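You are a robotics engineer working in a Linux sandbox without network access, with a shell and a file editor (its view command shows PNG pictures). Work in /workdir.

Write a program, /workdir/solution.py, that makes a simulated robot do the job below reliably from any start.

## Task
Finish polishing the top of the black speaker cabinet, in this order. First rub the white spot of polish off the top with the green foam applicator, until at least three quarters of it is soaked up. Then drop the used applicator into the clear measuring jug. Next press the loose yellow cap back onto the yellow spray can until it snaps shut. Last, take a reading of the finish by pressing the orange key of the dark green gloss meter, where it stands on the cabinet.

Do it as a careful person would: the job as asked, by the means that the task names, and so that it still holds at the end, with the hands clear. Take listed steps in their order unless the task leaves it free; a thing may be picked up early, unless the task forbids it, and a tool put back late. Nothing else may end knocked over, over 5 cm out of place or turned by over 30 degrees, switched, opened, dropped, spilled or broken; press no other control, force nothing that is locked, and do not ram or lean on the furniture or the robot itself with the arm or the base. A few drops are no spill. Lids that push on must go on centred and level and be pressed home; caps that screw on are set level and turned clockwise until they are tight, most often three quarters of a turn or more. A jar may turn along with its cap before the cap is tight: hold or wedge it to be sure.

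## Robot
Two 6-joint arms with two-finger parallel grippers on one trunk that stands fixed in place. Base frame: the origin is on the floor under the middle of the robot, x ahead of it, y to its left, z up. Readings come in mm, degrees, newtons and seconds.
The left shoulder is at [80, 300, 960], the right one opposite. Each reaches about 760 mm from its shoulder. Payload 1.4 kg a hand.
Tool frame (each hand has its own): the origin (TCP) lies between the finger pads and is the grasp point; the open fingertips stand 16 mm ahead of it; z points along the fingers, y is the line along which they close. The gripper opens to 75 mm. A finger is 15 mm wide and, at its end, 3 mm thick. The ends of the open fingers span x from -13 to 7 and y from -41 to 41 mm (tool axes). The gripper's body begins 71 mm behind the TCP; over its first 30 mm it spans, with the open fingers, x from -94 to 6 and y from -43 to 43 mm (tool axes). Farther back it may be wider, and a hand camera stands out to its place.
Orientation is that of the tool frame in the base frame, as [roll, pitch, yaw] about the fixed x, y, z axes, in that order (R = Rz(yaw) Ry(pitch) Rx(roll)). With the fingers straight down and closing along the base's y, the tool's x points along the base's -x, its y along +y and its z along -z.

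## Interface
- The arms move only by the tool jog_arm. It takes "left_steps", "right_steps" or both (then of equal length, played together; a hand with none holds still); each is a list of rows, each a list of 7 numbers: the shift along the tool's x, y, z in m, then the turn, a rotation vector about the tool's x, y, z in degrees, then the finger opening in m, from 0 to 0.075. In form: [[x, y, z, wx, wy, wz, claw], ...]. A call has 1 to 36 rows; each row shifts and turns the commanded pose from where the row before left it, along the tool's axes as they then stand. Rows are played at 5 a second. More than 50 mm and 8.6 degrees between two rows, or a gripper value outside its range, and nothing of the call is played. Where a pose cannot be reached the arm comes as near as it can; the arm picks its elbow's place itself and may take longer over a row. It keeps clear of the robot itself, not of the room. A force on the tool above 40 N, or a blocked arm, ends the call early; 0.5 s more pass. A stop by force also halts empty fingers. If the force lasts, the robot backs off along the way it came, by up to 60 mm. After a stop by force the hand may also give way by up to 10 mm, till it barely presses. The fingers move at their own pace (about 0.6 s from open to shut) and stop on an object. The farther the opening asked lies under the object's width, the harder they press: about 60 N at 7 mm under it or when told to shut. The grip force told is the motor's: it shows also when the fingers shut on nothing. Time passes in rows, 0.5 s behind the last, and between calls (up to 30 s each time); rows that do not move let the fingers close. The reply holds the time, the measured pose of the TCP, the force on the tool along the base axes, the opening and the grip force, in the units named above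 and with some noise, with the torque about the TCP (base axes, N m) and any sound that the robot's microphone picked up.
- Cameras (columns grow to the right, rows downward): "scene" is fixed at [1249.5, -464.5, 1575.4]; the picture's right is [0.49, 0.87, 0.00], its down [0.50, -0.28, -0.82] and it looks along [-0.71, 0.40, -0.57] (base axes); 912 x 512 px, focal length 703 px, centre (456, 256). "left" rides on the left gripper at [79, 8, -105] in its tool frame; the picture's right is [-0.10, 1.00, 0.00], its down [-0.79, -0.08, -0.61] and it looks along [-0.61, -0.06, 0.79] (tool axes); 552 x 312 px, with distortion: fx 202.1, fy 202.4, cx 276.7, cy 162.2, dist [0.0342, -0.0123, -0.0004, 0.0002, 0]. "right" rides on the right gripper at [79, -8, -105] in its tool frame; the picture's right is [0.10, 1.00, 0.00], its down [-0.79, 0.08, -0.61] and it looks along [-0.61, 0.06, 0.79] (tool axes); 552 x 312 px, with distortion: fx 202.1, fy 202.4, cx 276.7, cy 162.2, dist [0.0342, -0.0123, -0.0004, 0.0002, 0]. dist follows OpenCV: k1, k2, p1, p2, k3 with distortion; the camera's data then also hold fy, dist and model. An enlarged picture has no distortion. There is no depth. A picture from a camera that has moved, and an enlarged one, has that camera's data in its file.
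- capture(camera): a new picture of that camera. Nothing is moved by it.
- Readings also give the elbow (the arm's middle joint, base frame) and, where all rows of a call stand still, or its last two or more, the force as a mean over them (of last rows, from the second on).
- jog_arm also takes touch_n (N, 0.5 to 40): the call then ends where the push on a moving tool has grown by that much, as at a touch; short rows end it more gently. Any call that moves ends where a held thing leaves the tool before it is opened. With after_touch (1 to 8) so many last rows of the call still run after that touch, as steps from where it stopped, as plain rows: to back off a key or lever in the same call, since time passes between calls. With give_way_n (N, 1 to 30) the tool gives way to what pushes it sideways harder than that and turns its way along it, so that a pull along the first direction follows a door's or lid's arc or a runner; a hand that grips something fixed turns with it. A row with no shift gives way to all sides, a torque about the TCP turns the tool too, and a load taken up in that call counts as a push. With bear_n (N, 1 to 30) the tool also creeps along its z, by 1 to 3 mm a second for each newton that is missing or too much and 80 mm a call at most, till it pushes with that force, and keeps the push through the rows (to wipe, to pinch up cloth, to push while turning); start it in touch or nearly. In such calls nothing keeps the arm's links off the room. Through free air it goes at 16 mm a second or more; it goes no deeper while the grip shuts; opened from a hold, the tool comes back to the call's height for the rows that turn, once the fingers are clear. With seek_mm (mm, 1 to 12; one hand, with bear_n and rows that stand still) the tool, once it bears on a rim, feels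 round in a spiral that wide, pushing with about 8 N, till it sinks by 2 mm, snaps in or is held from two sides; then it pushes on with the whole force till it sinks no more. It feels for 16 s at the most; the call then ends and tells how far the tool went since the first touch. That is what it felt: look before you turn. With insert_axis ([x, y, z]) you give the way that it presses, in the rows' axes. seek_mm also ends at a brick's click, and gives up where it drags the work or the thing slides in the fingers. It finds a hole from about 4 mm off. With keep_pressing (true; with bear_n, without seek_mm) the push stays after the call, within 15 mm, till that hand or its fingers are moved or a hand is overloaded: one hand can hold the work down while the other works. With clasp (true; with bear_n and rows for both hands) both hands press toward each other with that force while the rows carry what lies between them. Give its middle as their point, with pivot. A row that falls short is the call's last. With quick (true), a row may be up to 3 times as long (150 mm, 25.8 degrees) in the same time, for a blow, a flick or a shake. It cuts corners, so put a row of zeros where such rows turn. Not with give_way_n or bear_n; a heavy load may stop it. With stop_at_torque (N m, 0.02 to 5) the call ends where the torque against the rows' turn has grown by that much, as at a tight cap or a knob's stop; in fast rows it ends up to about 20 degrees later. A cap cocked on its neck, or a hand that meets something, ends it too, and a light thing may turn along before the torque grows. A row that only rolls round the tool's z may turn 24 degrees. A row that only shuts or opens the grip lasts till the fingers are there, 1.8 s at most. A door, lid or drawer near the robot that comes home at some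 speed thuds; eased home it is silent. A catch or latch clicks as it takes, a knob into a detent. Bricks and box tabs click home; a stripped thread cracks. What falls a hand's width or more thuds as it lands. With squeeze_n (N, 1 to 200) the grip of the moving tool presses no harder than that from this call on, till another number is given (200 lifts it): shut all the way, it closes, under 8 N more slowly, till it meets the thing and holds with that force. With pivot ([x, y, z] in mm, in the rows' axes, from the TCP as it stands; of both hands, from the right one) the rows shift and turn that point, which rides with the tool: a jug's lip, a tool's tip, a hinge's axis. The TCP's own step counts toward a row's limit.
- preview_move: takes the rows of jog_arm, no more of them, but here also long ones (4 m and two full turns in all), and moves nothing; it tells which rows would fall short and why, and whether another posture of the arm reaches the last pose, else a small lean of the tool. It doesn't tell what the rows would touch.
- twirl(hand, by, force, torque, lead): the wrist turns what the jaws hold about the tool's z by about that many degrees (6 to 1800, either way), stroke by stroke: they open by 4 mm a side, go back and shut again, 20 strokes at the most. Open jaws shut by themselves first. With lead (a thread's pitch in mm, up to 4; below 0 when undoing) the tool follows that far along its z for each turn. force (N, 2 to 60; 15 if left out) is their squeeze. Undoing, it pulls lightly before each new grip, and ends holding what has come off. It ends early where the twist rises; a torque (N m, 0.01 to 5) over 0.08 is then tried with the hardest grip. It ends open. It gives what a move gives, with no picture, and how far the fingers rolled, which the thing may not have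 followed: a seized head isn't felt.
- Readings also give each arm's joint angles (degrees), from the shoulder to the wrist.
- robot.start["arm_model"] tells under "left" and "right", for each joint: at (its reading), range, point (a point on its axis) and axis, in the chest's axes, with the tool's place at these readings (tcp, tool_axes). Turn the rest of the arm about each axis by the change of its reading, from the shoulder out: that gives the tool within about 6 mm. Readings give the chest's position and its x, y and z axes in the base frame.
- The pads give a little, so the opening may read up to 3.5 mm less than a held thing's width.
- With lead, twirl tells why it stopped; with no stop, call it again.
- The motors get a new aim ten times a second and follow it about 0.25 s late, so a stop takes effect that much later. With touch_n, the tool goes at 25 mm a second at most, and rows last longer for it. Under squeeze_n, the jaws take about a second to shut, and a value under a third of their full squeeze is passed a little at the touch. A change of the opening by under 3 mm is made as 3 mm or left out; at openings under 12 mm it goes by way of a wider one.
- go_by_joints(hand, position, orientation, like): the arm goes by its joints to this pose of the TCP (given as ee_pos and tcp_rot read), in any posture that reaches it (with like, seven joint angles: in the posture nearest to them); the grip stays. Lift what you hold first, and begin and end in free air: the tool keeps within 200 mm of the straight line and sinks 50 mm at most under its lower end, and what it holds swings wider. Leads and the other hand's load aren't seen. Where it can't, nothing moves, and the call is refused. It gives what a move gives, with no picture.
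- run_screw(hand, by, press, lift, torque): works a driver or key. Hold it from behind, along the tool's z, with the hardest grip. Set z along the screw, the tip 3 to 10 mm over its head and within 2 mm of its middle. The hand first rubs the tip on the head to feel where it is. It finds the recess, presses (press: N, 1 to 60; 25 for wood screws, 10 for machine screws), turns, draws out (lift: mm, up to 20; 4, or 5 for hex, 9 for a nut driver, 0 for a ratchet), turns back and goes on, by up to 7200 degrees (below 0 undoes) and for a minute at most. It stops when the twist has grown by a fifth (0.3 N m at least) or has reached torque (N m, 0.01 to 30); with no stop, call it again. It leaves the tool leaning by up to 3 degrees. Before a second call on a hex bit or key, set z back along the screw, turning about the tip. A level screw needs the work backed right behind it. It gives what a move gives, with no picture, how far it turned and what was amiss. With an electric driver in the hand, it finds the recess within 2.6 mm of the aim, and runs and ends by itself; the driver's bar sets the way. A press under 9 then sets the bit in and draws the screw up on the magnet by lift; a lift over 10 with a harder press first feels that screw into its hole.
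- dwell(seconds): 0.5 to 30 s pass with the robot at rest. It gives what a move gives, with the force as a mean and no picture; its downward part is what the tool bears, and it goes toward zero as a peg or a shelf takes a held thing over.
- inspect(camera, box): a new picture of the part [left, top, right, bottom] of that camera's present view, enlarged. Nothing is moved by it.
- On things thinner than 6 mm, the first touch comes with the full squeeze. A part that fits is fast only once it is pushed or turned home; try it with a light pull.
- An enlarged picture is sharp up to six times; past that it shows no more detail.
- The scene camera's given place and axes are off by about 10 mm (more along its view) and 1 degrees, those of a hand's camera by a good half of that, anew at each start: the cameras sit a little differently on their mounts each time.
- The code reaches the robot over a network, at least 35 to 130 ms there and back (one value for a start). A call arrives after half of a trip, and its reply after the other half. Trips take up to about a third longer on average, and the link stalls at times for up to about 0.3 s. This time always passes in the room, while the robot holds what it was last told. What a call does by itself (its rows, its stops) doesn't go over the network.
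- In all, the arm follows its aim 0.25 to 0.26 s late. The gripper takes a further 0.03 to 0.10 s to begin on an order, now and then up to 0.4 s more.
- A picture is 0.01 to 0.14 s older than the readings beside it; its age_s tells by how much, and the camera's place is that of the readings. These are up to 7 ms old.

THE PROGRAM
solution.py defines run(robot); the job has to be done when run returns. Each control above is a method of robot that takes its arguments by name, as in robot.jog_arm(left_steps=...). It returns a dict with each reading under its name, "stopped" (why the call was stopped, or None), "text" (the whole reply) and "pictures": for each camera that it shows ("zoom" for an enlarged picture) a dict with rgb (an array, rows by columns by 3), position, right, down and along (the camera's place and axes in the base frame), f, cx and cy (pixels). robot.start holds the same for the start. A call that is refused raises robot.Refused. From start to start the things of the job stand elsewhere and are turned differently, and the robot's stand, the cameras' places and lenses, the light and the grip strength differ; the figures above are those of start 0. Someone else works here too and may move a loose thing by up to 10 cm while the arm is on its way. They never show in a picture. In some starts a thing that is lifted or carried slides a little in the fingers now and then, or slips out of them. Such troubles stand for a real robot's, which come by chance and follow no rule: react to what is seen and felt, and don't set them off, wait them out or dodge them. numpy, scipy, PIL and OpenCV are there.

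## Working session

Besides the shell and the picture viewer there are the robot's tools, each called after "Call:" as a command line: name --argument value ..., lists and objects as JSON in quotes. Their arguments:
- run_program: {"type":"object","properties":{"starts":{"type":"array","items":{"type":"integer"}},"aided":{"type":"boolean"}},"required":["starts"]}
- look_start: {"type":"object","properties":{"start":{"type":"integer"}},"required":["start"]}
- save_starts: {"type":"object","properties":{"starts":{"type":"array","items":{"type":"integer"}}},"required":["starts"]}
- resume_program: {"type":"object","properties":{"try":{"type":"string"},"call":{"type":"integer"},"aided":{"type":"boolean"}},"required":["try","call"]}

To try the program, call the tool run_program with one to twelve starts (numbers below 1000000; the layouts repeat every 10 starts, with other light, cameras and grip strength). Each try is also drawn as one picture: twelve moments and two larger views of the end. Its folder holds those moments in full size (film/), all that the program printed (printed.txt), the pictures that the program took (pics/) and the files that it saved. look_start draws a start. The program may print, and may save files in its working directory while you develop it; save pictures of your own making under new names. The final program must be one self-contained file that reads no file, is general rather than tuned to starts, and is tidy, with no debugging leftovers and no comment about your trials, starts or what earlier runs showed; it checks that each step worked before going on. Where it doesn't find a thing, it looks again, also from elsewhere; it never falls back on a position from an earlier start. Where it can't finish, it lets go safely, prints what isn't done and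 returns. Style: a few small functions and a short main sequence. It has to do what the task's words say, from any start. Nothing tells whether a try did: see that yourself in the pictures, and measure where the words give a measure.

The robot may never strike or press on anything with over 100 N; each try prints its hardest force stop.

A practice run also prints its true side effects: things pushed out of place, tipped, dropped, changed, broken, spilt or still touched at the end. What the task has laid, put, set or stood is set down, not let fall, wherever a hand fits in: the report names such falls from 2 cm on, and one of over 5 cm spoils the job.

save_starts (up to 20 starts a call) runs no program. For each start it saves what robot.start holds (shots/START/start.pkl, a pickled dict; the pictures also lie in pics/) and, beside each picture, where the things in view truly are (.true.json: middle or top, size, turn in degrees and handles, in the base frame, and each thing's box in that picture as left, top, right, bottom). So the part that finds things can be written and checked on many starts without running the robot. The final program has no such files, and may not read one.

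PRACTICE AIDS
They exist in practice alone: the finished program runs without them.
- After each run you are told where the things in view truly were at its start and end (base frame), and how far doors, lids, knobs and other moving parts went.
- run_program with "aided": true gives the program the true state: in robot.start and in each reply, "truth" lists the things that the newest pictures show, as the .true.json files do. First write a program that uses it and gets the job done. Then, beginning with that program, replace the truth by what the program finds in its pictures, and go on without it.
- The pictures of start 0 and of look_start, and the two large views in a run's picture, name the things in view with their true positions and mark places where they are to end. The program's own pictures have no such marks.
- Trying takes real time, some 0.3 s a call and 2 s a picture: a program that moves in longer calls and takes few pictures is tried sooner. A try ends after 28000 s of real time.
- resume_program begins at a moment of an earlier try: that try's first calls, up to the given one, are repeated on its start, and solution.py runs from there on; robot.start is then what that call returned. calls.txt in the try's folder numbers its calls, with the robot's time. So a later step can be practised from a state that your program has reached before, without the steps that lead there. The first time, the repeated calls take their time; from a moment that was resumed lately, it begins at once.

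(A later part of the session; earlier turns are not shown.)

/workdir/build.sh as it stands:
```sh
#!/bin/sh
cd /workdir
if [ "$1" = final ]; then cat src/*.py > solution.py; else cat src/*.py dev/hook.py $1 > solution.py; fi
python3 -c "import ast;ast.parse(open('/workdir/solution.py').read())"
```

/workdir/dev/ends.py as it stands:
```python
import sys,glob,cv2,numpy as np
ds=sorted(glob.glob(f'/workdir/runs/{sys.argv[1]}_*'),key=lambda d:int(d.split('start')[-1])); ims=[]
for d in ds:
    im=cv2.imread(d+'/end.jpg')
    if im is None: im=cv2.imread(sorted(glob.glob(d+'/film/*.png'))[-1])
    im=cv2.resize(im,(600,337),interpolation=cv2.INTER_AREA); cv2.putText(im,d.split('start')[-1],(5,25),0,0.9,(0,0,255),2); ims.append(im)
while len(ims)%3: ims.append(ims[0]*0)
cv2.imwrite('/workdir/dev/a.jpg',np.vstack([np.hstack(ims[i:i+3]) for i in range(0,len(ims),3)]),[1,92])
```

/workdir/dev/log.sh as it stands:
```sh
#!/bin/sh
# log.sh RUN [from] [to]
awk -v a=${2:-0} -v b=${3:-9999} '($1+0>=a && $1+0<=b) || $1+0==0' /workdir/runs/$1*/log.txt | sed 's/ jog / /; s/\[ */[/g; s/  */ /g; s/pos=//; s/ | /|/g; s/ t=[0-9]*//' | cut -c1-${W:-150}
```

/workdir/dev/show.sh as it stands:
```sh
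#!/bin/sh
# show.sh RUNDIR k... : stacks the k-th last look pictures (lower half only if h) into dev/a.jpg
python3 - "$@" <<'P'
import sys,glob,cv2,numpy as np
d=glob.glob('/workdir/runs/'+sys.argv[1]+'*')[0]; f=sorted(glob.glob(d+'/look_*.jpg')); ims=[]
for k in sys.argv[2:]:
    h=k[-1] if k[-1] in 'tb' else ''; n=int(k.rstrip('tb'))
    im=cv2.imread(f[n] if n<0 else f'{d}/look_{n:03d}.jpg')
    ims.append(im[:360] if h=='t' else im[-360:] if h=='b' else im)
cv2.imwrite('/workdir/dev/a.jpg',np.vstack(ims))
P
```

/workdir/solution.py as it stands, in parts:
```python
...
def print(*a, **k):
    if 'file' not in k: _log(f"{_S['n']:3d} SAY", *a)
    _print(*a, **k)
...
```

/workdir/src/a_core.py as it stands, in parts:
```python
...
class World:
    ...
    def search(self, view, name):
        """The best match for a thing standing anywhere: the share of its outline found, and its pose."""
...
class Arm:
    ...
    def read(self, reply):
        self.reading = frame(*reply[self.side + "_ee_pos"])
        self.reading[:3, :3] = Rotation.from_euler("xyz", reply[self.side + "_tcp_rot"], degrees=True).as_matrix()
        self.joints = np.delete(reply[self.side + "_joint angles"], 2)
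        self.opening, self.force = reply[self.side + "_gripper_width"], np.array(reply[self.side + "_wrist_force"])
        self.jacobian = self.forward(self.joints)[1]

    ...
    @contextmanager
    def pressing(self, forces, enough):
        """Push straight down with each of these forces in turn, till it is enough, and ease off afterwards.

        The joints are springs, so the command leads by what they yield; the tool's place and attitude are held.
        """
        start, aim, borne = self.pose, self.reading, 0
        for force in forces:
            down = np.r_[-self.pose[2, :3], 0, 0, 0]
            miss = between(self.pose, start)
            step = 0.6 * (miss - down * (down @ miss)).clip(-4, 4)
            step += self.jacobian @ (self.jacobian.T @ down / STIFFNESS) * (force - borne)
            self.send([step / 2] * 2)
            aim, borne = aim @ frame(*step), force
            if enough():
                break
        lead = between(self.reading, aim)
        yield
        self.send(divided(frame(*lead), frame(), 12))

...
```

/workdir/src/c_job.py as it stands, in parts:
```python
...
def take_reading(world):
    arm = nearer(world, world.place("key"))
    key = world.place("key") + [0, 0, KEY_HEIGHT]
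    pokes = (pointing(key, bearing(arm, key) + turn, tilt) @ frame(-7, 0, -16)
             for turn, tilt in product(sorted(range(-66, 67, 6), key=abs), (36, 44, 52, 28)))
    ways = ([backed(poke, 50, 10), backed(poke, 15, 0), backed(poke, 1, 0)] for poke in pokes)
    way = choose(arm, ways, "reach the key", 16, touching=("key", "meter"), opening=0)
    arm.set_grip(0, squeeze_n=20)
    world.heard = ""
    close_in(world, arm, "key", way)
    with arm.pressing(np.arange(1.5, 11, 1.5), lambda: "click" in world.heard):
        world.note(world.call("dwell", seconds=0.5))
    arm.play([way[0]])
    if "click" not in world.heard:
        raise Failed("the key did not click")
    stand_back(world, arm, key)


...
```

```bash
cd /workdir && for d in runs/021_*; do echo $d $(grep -h "SLIP" $d/log.txt); grep -A22 "SLIP" $d/log.txt | grep LOOK | sed 's/  */ /g' | cut -c1-150 | sed -n '1p;3p'; done; ./build.sh dev/probe_move.py
```

```text
runs/021_start1 36 SLIP applicator 109 [510.8 188.9 60.6] 131 SLIP cap 98 [ 613. -139.9 90.2]
 48 LOOK app* 1.00 [2,-4,3] | met 0.81 [3,-4,4] | key 0.93 [2,-2,4] | can 0.83 [3,-4,4] | cap 0.95 [4,-3,3] | jug* 1 [0,-6,4] top 753.8
 59 LOOK app 1.00 [1,-3,3] | met 0.87 [2,-3,4] | key 0.91 [2,-2,4] | can 0.82 [3,-3,4] | cap 1.00 [3,-3,3] | jug* 1 [2,-5,4] top 753.9
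runs/021_start3 41 SLIP applicator 144 [569.3 61.1 58.2] 128 SLIP cap 43 [ 648. -243.9 23.2]
 53 LOOK app* 1.00 [-2,-3,-2] | met 0.80 [-1,-4,-1] | key 0.99 [-2,-2,-1] | can 0.87 [-1,-4,-1] | cap 1.00 [-1,-4,-2] | jug* 1 [-4,-4,-1] top 748.6
 68 LOOK app 1.00 [-3,-3,-3] | met 0.92 [-2,-4,-1] | key 0.86 [-2,-2,-1] | can 0.84 [-2,-4,-1] | cap 1.00 [-2,-4,-2] | jug* 1 [-2,-3,-2] top 748.4
runs/021_start5 31 SLIP applicator 79 [477.4 173. 63.2] 125 SLIP cap 56 [ 589.1 -191.6 46.8]
 43 LOOK app* 0.94 [-16,2,4] | met 0.80 [-15,1,5] | key 0.99 [-15,1,6] | can 0.83 [-14,1,5] | cap 0.91 [-15,1,5] | jug* 1 [-16,2,5] top 755.2
 59 LOOK app 0.92 [-17,3,4] | met 0.85 [-16,1,5] | key 0.79 [-15,1,6] | can 0.84 [-15,1,5] | cap 0.82 [-15,1,5] | jug* 1 [-13,3,5] top 754.9
runs/021_start7 29 SLIP applicator 85 [501.2 217.7 66.9] 113 SLIP cap 67 [ 611.9 -136.7 56.3]
 41 LOOK app* 1.00 [9,0,4] | met 0.79 [12,0,5] | key 1.00 [12,2,5] | can 0.85 [14,-1,5] | cap 0.98 [14,1,4] | jug* 1 [5,0,5] top 754.8
 52 LOOK app 1.00 [8,1,3] | met 0.93 [12,1,4] | key 0.96 [11,3,4] | can 0.86 [13,0,4] | cap 1.00 [13,2,3] | jug* 1 [8,-1,4] top 753.8
runs/021_start9 37 SLIP applicator 179 [518.6 81.6 48.2] 127 SLIP cap 103 [ 590.8 -197.1 92.7]
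 49 LOOK app* 1.00 [-10,-4,6] | met 0.78 [-12,-4,6] | key 0.94 [-12,-4,6] | can 0.83 [-13,-4,6] | cap 0.92 [-12,-4,6] | jug* 1 [-9,-5,6] top 755.8
 63 LOOK app 1.00 [-11,-3,5] | met 0.76 [-12,-3,6] | key 0.94 [-13,-3,6] | can 0.85 [-13,-3,5] | cap 0.91 [-13,-3,5] | jug* 1 [-7,-4,5] top 755.4
```

Call:
run_program --starts '[0,6,2,5,9,3]' --aided true

```text
start 0: the program ran to its end; ended at 285 s after 233 calls; force stops 0; side effects: none; picture: runs/022_start0/film.png
truly, at the start (base frame, mm): green foam applicator middle [546.0, 131.0, 767.0]; measuring jug middle [540.0, 265.0, 823.0], turned 90.0 degrees; furniture polish can middle [498.0, -219.0, 847.0], turned -78.0 degrees; orange meter key middle [573.0, -130.0, 816.0], slid to -0.0 (shut 0.0, open 3.0); masking disc middle [543.0, 378.0, 747.0], turned 127.0 degrees; masking disc middle [542.0, 171.0, 747.0], turned 90.0 degrees; lid middle [600.0, -240.0, 776.0], turned 90.0 degrees; gloss meter middle [540.0, -130.0, 781.0], turned 90.0 degrees; masked speaker cabinet middle [542.0, 255.0, 584.0], turned 90.0 degrees; masking disc middle [543.0, 584.0, 747.0], turned 164.0 degrees
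truly, at the end (base frame, mm): green foam applicator middle [534.0, 241.0, 802.0]; measuring jug middle [540.0, 265.0, 823.0], turned 90.0 degrees; furniture polish can middle [498.0, -220.0, 847.0], turned -78.0 degrees; orange meter key middle [573.0, -130.0, 816.0], slid to -0.0 (shut 0.0, open 3.0); lid middle [498.0, -220.0, 940.0], turned 72.0 degrees; gloss meter middle [540.0, -130.0, 781.0], turned 90.0 degrees; masking disc middle [543.0, 171.0, 747.0], turned 90.0 degrees; masking disc middle [543.0, 378.0, 747.0], turned 127.0 degrees; masking disc middle [543.0, 584.0, 747.0], turned 164.0 degrees
truly, parts that move: orange meter key slides from 0 (shut) to 3 (open) mm: -0 at the start, -0 to 3 on the way, -0 at the end
Setback: the applicator is not where it was
Setback: the jug is not where it was
Setback: the cap is not where it was
Setback: the key is not where it was
All four steps are done.

start 6: the program ran to its end; ended at 297 s after 238 calls; force stops 0; side effects: none; picture: runs/022_start6/film.png
truly, at the start (base frame, mm): green foam applicator middle [490.0, 120.0, 767.0]; measuring jug middle [490.0, 265.0, 823.0], turned 90.0 degrees; furniture polish can middle [409.0, -261.0, 847.0], turned -86.0 degrees; orange meter key middle [523.0, -130.0, 816.0], slid to -0.0 (shut 0.0, open 3.0); lid middle [550.0, -240.0, 776.0], turned 90.0 degrees; gloss meter middle [490.0, -130.0, 781.0], turned 90.0 degrees; masking disc middle [493.0, 378.0, 747.0], turned 127.0 degrees; masking disc middle [492.0, 171.0, 747.0], turned 90.0 degrees; masked speaker cabinet middle [492.0, 255.0, 584.0], turned 90.0 degrees; masking disc middle [493.0, 584.0, 747.0], turned 164.0 degrees
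truly, at the end (base frame, mm): green foam applicator middle [478.0, 250.0, 802.0]; measuring jug middle [490.0, 265.0, 823.0], turned 90.0 degrees; furniture polish can middle [409.0, -261.0, 847.0], turned -86.0 degrees; orange meter key middle [523.0, -130.0, 816.0], slid to -0.0 (shut 0.0, open 3.0); lid middle [409.0, -261.0, 940.0], turned 128.0 degrees; gloss meter middle [490.0, -130.0, 781.0], turned 90.0 degrees; masking disc middle [493.0, 171.0, 747.0], turned 90.0 degrees; masking disc middle [493.0, 378.0, 747.0], turned 127.0 degrees; masking disc middle [493.0, 584.0, 747.0], turned 164.0 degrees
truly, parts that move: orange meter key slides from 0 (shut) to 3 (open) mm: -0 at the start, -0 to 2.5 on the way, -0 at the end
Setback: the applicator is not where it was
Setback: the jug is not where it was
Setback: the cap is not where it was
Setback: the cap is not over the can
Setback: the key is not where it was
All four steps are done.

start 2: the program ran to its end; ended at 286 s after 231 calls; force stops 0; side effects: none; picture: runs/022_start2/film.png
truly, at the start (base frame, mm): green foam applicator middle [533.0, 127.0, 767.0]; measuring jug middle [540.0, 265.0, 823.0], turned 90.0 degrees; furniture polish can middle [476.0, -214.0, 847.0], turned -1.0 degrees; orange meter key middle [573.0, -130.0, 816.0], slid to -0.0 (shut 0.0, open 3.0); masking disc middle [543.0, 378.0, 747.0], turned 127.0 degrees; lid middle [600.0, -240.0, 776.0], turned 90.0 degrees; masking disc middle [542.0, 171.0, 747.0], turned 90.0 degrees; gloss meter middle [540.0, -130.0, 781.0], turned 90.0 degrees; masked speaker cabinet middle [542.0, 255.0, 584.0], turned 90.0 degrees; masking disc middle [543.0, 584.0, 747.0], turned 164.0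 degrees
truly, at the end (base frame, mm): green foam applicator middle [539.0, 240.0, 802.0]; measuring jug middle [540.0, 265.0, 823.0], turned 90.0 degrees; furniture polish can middle [476.0, -214.0, 847.0], turned 0.0 degrees; orange meter key middle [573.0, -130.0, 816.0], slid to -0.0 (shut 0.0, open 3.0); lid middle [476.0, -214.0, 940.0], turned 82.0 degrees; gloss meter middle [540.0, -130.0, 781.0], turned 90.0 degrees; masking disc middle [543.0, 171.0, 747.0], turned 90.0 degrees; masking disc middle [543.0, 378.0, 747.0], turned 127.0 degrees; masking disc middle [543.0, 584.0, 747.0], turned 164.0 degrees
truly, parts that move: orange meter key slides from 0 (shut) to 3 (open) mm: -0 at the start, -0 to 2.9 on the way, -0 at the end
Setback: the applicator is not where it was
Setback: the jug is not where it was
Setback: the cap is not where it was
Setback: the key is not where it was
All four steps are done.

start 5: the program ran to its end; ended at 294 s after 256 calls; force stops 0; side effects: none; picture: runs/022_start5/film.png
truly, at the start (base frame, mm): green foam applicator middle [540.0, 170.0, 767.0]; measuring jug middle [540.0, 315.0, 823.0], turned 90.0 degrees; furniture polish can middle [504.0, -184.0, 847.0], turned -32.0 degrees; orange meter key middle [573.0, -80.0, 816.0], slid to -0.0 (shut 0.0, open 3.0); masking disc middle [542.0, 221.0, 747.0], turned 90.0 degrees; masking disc middle [543.0, 428.0, 747.0], turned 127.0 degrees; lid middle [600.0, -190.0, 776.0], turned 90.0 degrees; gloss meter middle [540.0, -80.0, 781.0], turned 90.0 degrees; masked speaker cabinet middle [542.0, 305.0, 584.0], turned 90.0 degrees; masking disc middle [543.0, 634.0, 747.0], turned 164.0 degrees
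truly, at the end (base frame, mm): green foam applicator middle [533.0, 295.0, 802.0]; measuring jug middle [540.0, 315.0, 823.0], turned 90.0 degrees; furniture polish can middle [503.0, -185.0, 847.0], turned -32.0 degrees; orange meter key middle [573.0, -80.0, 816.0], slid to -0.0 (shut 0.0, open 3.0); lid middle [503.0, -185.0, 940.0], turned 69.0 degrees; gloss meter middle [540.0, -80.0, 781.0], turned 90.0 degrees; masking disc middle [542.0, 221.0, 747.0], turned 90.0 degrees; masking disc middle [543.0, 428.0, 747.0], turned 127.0 degrees
truly, parts that move: orange meter key slides from 0 (shut) to 3 (open) mm: -0 at the start, -0 to 2.7 on the way, -0 at the end
Setback: the applicator is not where it was
Setback: the jug is not to be seen
Setback: the cap is not where it was
Setback: the cap is not over the can
Setback: the key is not where it was
All four steps are done.

start 9: the program ran to its end; ended at 275 s after 212 calls; force stops 0; side effects: none; picture: runs/022_start9/film.png
truly, at the start (base frame, mm): green foam applicator middle [540.0, 170.0, 767.0]; measuring jug middle [540.0, 315.0, 823.0], turned 90.0 degrees; furniture polish can middle [462.0, -159.0, 847.0], turned 20.0 degrees; orange meter key middle [573.0, -80.0, 816.0], slid to -0.0 (shut 0.0, open 3.0); masking disc middle [542.0, 221.0, 747.0], turned 90.0 degrees; masking disc middle [543.0, 428.0, 747.0], turned 127.0 degrees; lid middle [600.0, -190.0, 776.0], turned 90.0 degrees; gloss meter middle [540.0, -80.0, 781.0], turned 90.0 degrees; masked speaker cabinet middle [542.0, 305.0, 584.0], turned 90.0 degrees; masking disc middle [543.0, 634.0, 747.0], turned 164.0 degrees
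truly, at the end (base frame, mm): green foam applicator middle [540.0, 295.0, 802.0]; measuring jug middle [540.0, 315.0, 823.0], turned 90.0 degrees; furniture polish can middle [462.0, -159.0, 847.0], turned 20.0 degrees; orange meter key middle [573.0, -80.0, 816.0], slid to -0.0 (shut 0.0, open 3.0); lid middle [462.0, -159.0, 940.0], turned 94.0 degrees; gloss meter middle [540.0, -80.0, 781.0], turned 90.0 degrees; masking disc middle [543.0, 221.0, 747.0], turned 90.0 degrees; masking disc middle [543.0, 428.0, 747.0], turned 127.0 degrees
truly, parts that move: orange meter key slides from 0 (shut) to 3 (open) mm: -0 at the start, -0 to 2.4 on the way, -0 at the end
Setback: the applicator is not where it was
Setback: the jug is not where it was
Setback: the cap is not where it was
Setback: the key is not where it was
All four steps are done.

start 3: the program ran to its end; ended at 297 s after 244 calls; force stops 0; side effects: none; picture: runs/022_start3/film.png
truly, at the start (base frame, mm): green foam applicator middle [590.0, 120.0, 767.0]; measuring jug middle [590.0, 265.0, 823.0], turned 90.0 degrees; furniture polish can middle [511.0, -203.0, 847.0], turned -103.0 degrees; orange meter key middle [623.0, -130.0, 816.0], slid to -0.0 (shut 0.0, open 3.0); masking disc middle [593.0, 378.0, 747.0], turned 127.0 degrees; masking disc middle [592.0, 171.0, 747.0], turned 90.0 degrees; gloss meter middle [590.0, -130.0, 781.0], turned 90.0 degrees; lid middle [650.0, -240.0, 776.0], turned 90.0 degrees; masked speaker cabinet middle [592.0, 255.0, 584.0], turned 90.0 degrees; masking disc middle [593.0, 584.0, 747.0], turned 164.0 degrees
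truly, at the end (base frame, mm): green foam applicator middle [591.0, 240.0, 802.0]; measuring jug middle [590.0, 265.0, 823.0], turned 90.0 degrees; furniture polish can middle [512.0, -203.0, 847.0], turned -104.0 degrees; orange meter key middle [623.0, -130.0, 816.0], slid to -0.0 (shut 0.0, open 3.0); lid middle [512.0, -203.0, 940.0], turned 89.0 degrees; gloss meter middle [590.0, -130.0, 781.0], turned 90.0 degrees; masking disc middle [593.0, 171.0, 747.0], turned 90.0 degrees; masking disc middle [593.0, 378.0, 747.0], turned 127.0 degrees
truly, parts that move: orange meter key slides from 0 (shut) to 3 (open) mm: -0 at the start, -0 to 1.3 on the way, -0 at the end
Setback: the applicator is not where it was
Setback: the jug is not where it was
Setback: the cap is not where it was
Setback: the key is not to be seen
Setback: the key is not where it was
All four steps are done.
```

```bash
cd /workdir && W=210 dev/log.sh 022_start3 195 260 | cut -c1-190 | grep -v "travel<" ; python3 dev/ends.py 022; grep -h "heard" runs/022_start3/texts.txt | sort | uniq -c
```

```text
NO ROOM to displace ['can']
197 LOOK app 0.06 [-7,10,2]|met* 0.79 [-2,0,2]|key* 0.91 [-1,0,3]|can 0.36 [4,-8,2]|cap 0.71 [4,-9,1]|jug* 1 [-6,0,2] top 751.7
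198 r n=2 set_grip<take_reading<g {'squeeze_n': 20} [410.8 -232.9 992. ] F=[4.4 0.3 0.7] w=0.0 g=10.4 
206 LOOK app 0.03 [-3,12,1]|met 0.99 [-1,0,1]|key 1.00 [-1,0,3]|can 0.16 [4,-7,1]|cap 0.77 [4,-8,1]|jug* 1 [-2,2,1] top 751.4
206 SAY Setback: the key is not where it was
207 dwe r n=0 withdraw {'seconds': 1.5} [614.1 -120.6 870.9] F=[6.6 2.7 0.3] w=0.0 g=9.7 
208 l n=1 follow<retreat<withdraw [415.8 265.4 1010.8] F=[3. 0.1 0.7] w=75.0 g=0.0 
209 l n=1 follow<retreat<withdraw [413.5 265. 1005.2] F=[4.8 -0.2 2.3] w=75.0 g=0.0 
210 r n=1 follow<retreat<withdraw [613.4 -120.1 889.3] F=[10.8 5. 1.1] w=0.0 g=9.7 
211 r n=1 follow<retreat<withdraw [616.6 -134.6 888. ] F=[13.6 5.8 1.1] w=0.0 g=9.9 
212 r n=3 follow<retreat<withdraw [618.1 -133.4 944.4] F=[-6.9 -2.4 -0.4] w=0.0 g=9.2 
213 r n=4 follow<retreat<withdraw [560.8 -150.5 963.9] F=[8.9 2.8 3.4] w=0.0 g=9.9 
220 LOOK app 0.03 [-3,11,1]|met 0.80 [-1,0,1]|key 0.77 [-1,0,2]|can 0.29 [4,-7,1]|cap 0.67 [4,-8,1]|jug* 1 [-2,1,1] top 751.1
221 r n=2 set_grip<take_reading<g {'squeeze_n': 20} [420.6 -258.9 998. ] F=[3.2 1.1 0.8] w=0.0 g=10.0 
227 LOOK app 0.03 [-2,12,1]|met 0.99 [-2,0,1]|key 1.00 [-1,0,2]|can 0.19 [4,-7,1]|cap 0.76 [4,-8,0]|jug* 1 [-1,2,1] top 750.9
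228 r n=5 settle<close_in<take_reading [622.7 -130.2 844.3] F=[0. -0.3 2.4] w=0.0 g=10.2 
229 r n=1 settle<close_in<take_reading<g [621.9 -130.2 843.2] F=[-6.9 -1.9 1.4] w=0.0 g=10.3 
233 LOOK app 0.03 [-3,11,1]|met 0.96 [-2,0,1]|key 0.99 [-2,0,2]|can 0.19 [3,-7,1]|cap 0.75 [3,-8,1]|jug* 1 [-2,1,1] top 751.0
234 r n=2 settle<close_in<take_reading [623.9 -136.5 833.8] F=[-3. -1.3 1.3] w=0.0 g=10.0 
235 r n=1 settle<close_in<take_reading<g [623. -136.2 832.7] F=[0. 0.6 1.8] w=0.0 g=10.3 
236 r n=1 settle<close_in<take_reading<g [622.9 -135.9 832.6] F=[-1. 0.2 1.4] w=0.0 g=10.1 
237 r n=2 pressing<take_reading<g [622.3 -134.5 829.8] F=[-11.3 -3.3 1.4] w=0.0 g=9.6 ['heard: click']
238 dwe r n=0 take_reading<g {'seconds': 0.5} [622.5 -135.2 830.3] F=[-6.3 -2.3 2.3] w=0.0 g=10.7 
239 r n=1 pressing<take_reading<g [623.2 -134.3 831.2] F=[-12.8 -4.3 0.8] w=0.0 g=10.0 
240 r n=3 take_reading<g [617.9 -135.7 879.1] F=[-5.4 -1.5 -2.8] w=0.0 g=10.0 
243 SAY All four steps are done.
real time 651
      1 heard: click
      1 heard: snap
      1 heard: thud
```

View /workdir/dev/a.jpg

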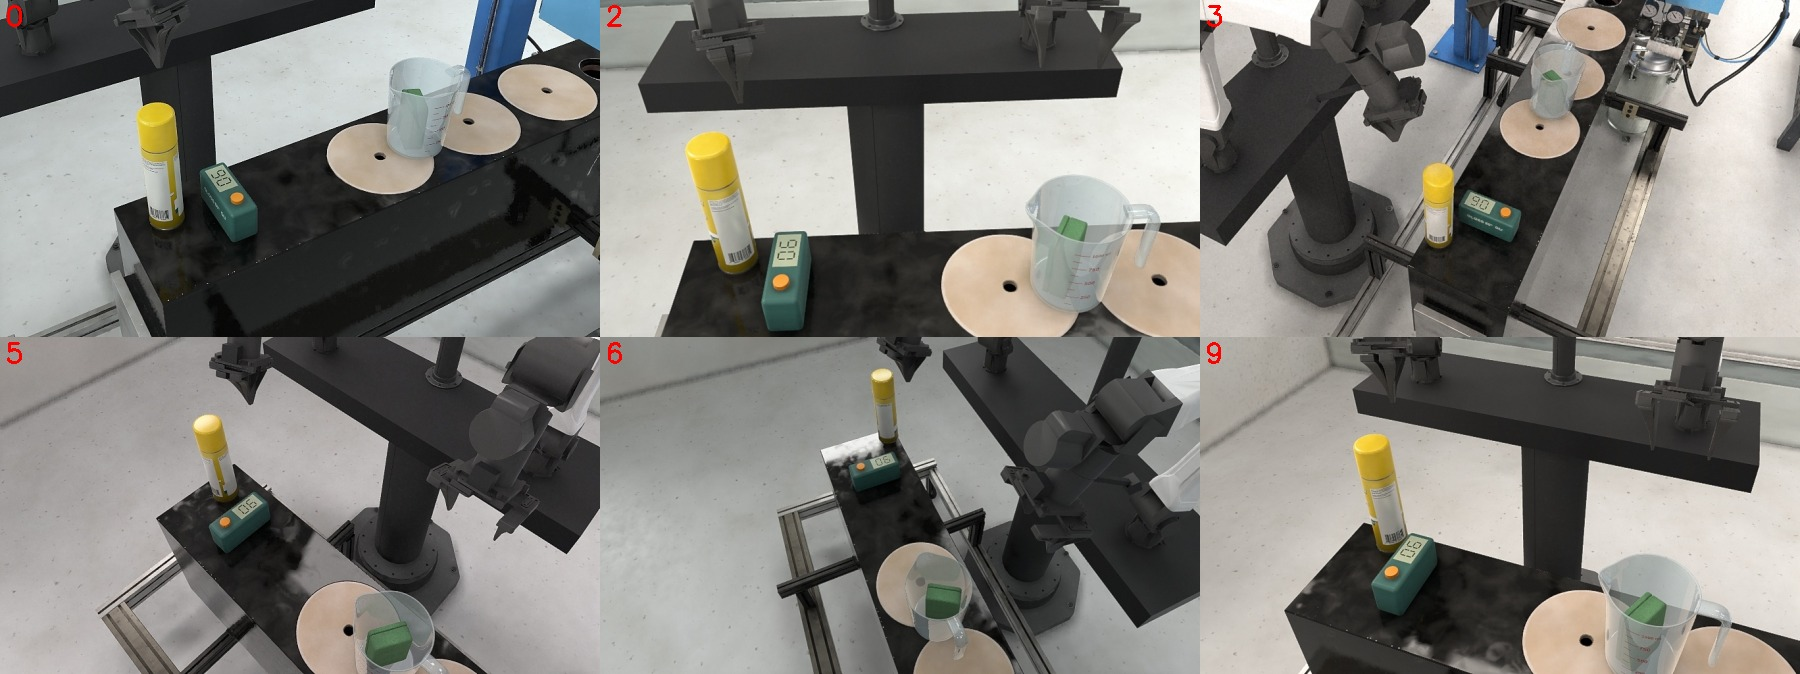

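```bash
cd /workdir && W=210 dev/log.sh 022_start3 150 197 | grep "LOOK\|snap\|DISP\|SAY" | cut -c1-170; for d in runs/019_* runs/021_* runs/022_*; do echo $d $(grep LOOK $d/log.txt | tail -1 | grep -o "can[* ][^|]*| cap[^|]*"); done; dev/show.sh 022_start3 197t 206t
```

```text
151 LOOK app 0.02 [-4,7,1]|met 0.95 [0,-4,1]|key 0.99 [0,-3,2]|can 0.88 [0,-4,1]|cap 0.97 [2,-2,1]|jug* 1 [-3,-3,1] top 751.0
156 LOOK app 0.01 [-2,7,1]|met 0.94 [0,-4,1]|key 1.00 [0,-3,2]|can 0.91 [1,-4,1]|cap 0.92 [3,-1,1]|jug* 1 [-1,-3,1] top 750.9
163 LOOK app 0.02 [-2,8,1]|met 0.92 [0,-4,1]|key 1.00 [0,-3,2]|can 0.93 [1,-4,1]|cap 0.89 [3,-2,1]|jug* 1 [-1,-2,1] top 750.9
174 r n=2 pressing<cap_can [511.6 -208.1 929.6] F=[-0.6 1.4 14.9] w=55.4 g=39.3 ['heard: snap']
177 DISPLACED ['meter', 'key'] [25.4 -45.3 0. ]
185 LOOK app 0.01 [-4,11,2]|met 0.00 [26,-49,2]|key 0.00 [26,-54,3]|can 0.10 [4,-8,2]|cap 0.84 [4,-9,2]|jug* 1 [-3,1,2] top 752.1
185 SAY Setback: the key is not to be seen
197 LOOK app 0.06 [-7,10,2]|met* 0.79 [-2,0,2]|key* 0.91 [-1,0,3]|can 0.36 [4,-8,2]|cap 0.71 [4,-9,1]|jug* 1 [-6,0,2] top 751.7
runs/019_start123455 can 0.51 | cap 0.77
runs/019_start234566 can 0.97 | cap nan
runs/019_start345677 can 0.70 | cap 0.85
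runs/019_start456788 can 0.80 | cap 0.81
runs/019_start52340 can 0.24 | cap 0.77
runs/019_start567899 can 0.57 | cap 0.78
runs/019_start61771 can nan | cap 0.78
runs/019_start678903 can 0.86 | cap 0.86
runs/019_start70022 can 0.65 | cap 0.70
runs/019_start789015 can 0.57 | cap 0.78
runs/019_start88883 can 0.14 | cap 0.78
runs/019_start90914 can nan | cap 0.00
runs/021_start1 can 0.61 [6,-2,2] | cap 0.79 [7,-3,2]
runs/021_start3 can 0.56 [3,-1,-4] | cap 0.71 [3,-2,-4]
runs/021_start5 can nan [-13,0,4] | cap 0.00 [-14,0,3]
runs/021_start7 can 0.63 [12,4,3] | cap 0.77 [12,3,3]
runs/021_start9 can nan [-8,-4,8] | cap 0.34 [-7,-4,8]
runs/022_start0 can 0.68 [-3,-1,4] | cap 0.79 [-3,-2,4]
runs/022_start2 can 0.72 [-11,-3,5] | cap 0.72 [-11,-4,5]
runs/022_start3 can 0.19 [3,-7,1] | cap 0.75 [3,-8,1]
runs/022_start5 can nan [-12,2,4] | cap 0.00 [-12,3,3]
runs/022_start6 can 0.76 [-14,-13,5] | cap 0.24 [-14,-13,4]
runs/022_start9 can nan [-10,-3,8] | cap 0.35 [-9,-4,7]
```

View /workdir/dev/a.jpg

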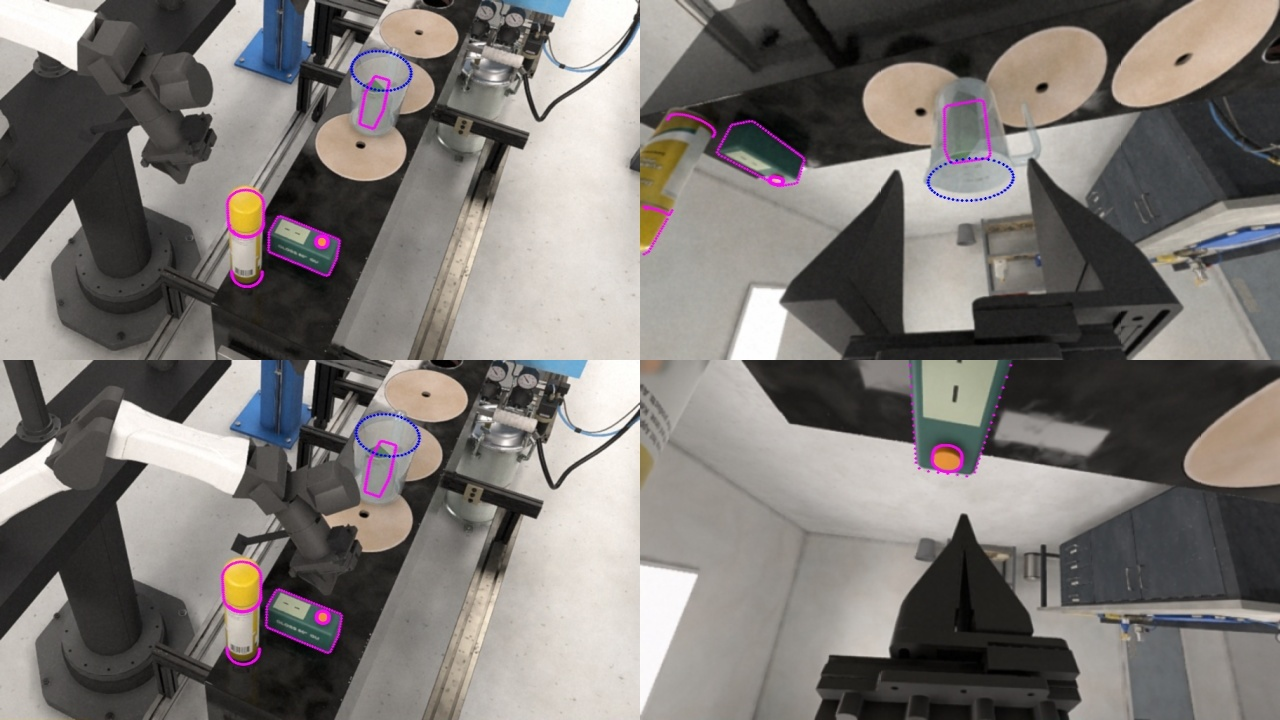

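```bash
cd /workdir && python3 - <<'EOF'
def sub(path, old, new):
    s = open(path).read(); assert s.count(old) == 1, (path, old, s.count(old)); open(path, 'w').write(s.replace(old, new))
A, C = 'src/a_core.py', 'src/c_job.py'
sub(A, "def pressing(self, forces, enough):", "def pressing(self, forces, enough=lambda: False):")
sub(C, '''    with arm.pressing(np.arange(1.5, 11, 1.5), lambda: "click" in world.heard):
''', '''    with arm.pressing(np.arange(1.5, 11, 1.5), lambda: "click" in world.heard), arm.pressing([2]):
''')
EOF
./build.sh final; wc -l solution.py; awk 'length>120{print FNR": "length}' solution.py
python3 - <<'EOF'
import ast,re,collections
src=open('/workdir/solution.py').read(); t=ast.parse(src)
names=[n.name for n in ast.walk(t) if isinstance(n,(ast.FunctionDef,ast.ClassDef))]
names+=[x.id for n in t.body if isinstance(n,ast.Assign) for tg in n.targets for x in ast.walk(tg) if isinstance(x,ast.Name)]
names+=[a.asname or a.name for n in t.body if isinstance(n,(ast.Import,ast.ImportFrom)) for a in n.names]
print('unused:',[n for n in names if len(re.findall(r'\b'+re.escape(n)+r'\b',src))<2])
print('longest:',sorted(((n.end_lineno-n.lineno+1,n.name) for n in ast.walk(t) if isinstance(n,ast.FunctionDef)),reverse=True)[:8])
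print([l for l in src.splitlines() if re.search(r'truth|open\(|pickle|print\(|import os',l)])
EOF
sed -n '/^def wipe_spot/,/^def drop_poses/p;/^def take_reading/,$p' solution.py
```

```text
1111 solution.py
unused: ['run']
longest: [(30, 'search'), (26, 'compare'), (24, 'locate'), (22, 'wipe_spot'), (22, 'room'), (21, 'outline'), (18, 'pressing'), (17, 'travel')]
['            print("Setback:", failure)', '        print("All four steps are done.")', '        print(f"Stopped, as {failure}. Not done: {\'; \'.join(left_to_do)}.")']
def wipe_spot(world, spot):
    arm = hand_for(world, (spot.mean(axis=0) + world.place("jug")[:2]) / 2)
    take(world, arm, "applicator", ways_to_applicator, squeeze=9, wanted=7)
    heading, tilt = attitude(arm.pose)
    offset = np.linalg.solve(frame(*arm.pose[:3, 3], wz=heading), world.pose("applicator"))[:3, 3]
    oval = np.array([(22 * np.sin(a), 17 * np.cos(a), 0) for a in np.linspace(0, 2 * np.pi, 13)])
    middle = frame(*spot.mean(axis=0), world.top, wz=heading)
    ways = ([middle @ frame(wz=turn) @ pointing(size * point - offset, 0, tilt + more) for point in oval]
            for more, size, turn in product((0, 10), (1, 0.6), (0, 15, -15, 30, -30, 50, -50)))
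    way = choose(arm, ways, "rub the spot", 8, touching=("top",))
    arm.travel(backed(way[0], 35, 0))
    arm.settle(way[0], 4)
    with arm.pressing((2, 3.5, 4.5), lambda: arm.pose[2, 3] < world.top + 20):
        sunk = frame(z=arm.pose[2, 3] - way[0][2, 3])
        arm.play([sunk @ pose for pose in way[1:]] * 10)
    arm.play([backed(way[0], 50, 0)])
    for up, back in ((70, 35), (50, 70), (80, 70)):
        arm.travel(backed(way[0], up, back))
        look(world, arm.side)
        if polish_left(world, spot) < 0.08:
            return
    raise Failed("too much polish is left")


def drop_poses(world, arm):
def take_reading(world):
    arm = nearer(world, world.place("key"))
    key = world.place("key") + [0, 0, KEY_HEIGHT]
    pokes = (pointing(key, bearing(arm, key) + turn, tilt) @ frame(-7, 0, -16)
             for turn, tilt in product(sorted(range(-66, 67, 6), key=abs), (36, 44, 52, 28)))
    ways = ([backed(poke, 50, 10), backed(poke, 15, 0), backed(poke, 1, 0)] for poke in pokes)
    way = choose(arm, ways, "reach the key", 16, touching=("key", "meter"), opening=0)
    arm.set_grip(0, squeeze_n=20)
    world.heard = ""
    close_in(world, arm, "key", way)
    with arm.pressing(np.arange(1.5, 11, 1.5), lambda: "click" in world.heard), arm.pressing([2]):
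        world.note(world.call("dwell", seconds=0.5))
    arm.play([way[0]])
    if "click" not in world.heard:
        raise Failed("the key did not click")
    stand_back(world, arm, key)


# ---------------------------------------------------------------- the job

def withdraw(world):
    """Let things come to rest, feel what is still held, and bring the hands up."""
    world.note(world.call("dwell", seconds=1.5))
    for arm in world.arms.values():
        holds(world, arm)
        arm.retreat()


def persist(step, world):
    """Do a step. When something goes wrong, look at everything from elsewhere and begin the step again."""
    for turn in (None, 0, 20, -20, 10, -10, 30, -30):
        try:
            if turn is not None:
                withdraw(world)
                overlook(world, turn)
                look(world, *world.arms)
            return step(world)
        except Failed as failure:
            print("Setback:", failure)
            reason = failure
    raise reason


def let_go(world, arm):
    """Set any load down where it was taken from, and bring the hand clear."""
    if arm.load:
        name = arm.load
        home = arm.taken_from @ np.linalg.solve(world.pose(name), arm.pose)
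        arm.travel(backed(home, 35, 0))
        arm.settle(home)
        arm.set_grip(OPEN)
        world.put(name, arm.taken_from, "top", NUDGED)
        arm.play([backed(home, 50, 30)])
    stand_back(world, arm, arm.pivots[0] + AHEAD)


def run(robot):
    world = World(robot)
    left_to_do = ["wipe off the polish", "drop the applicator into the jug", "cap the can", "take the reading"]
    try:
        spot = persist(survey, world)
        for step in (lambda world: wipe_spot(world, spot), drop_applicator, cap_can, take_reading):
            persist(step, world)
            left_to_do.pop(0)
        print("All four steps are done.")
    except Failed as failure:
        print(f"Stopped, as {failure}. Not done: {'; '.join(left_to_do)}.")
        with suppress(Failed):
            withdraw(world)
        for arm in world.arms.values():
            with suppress(Failed):
                let_go(world, arm)
```

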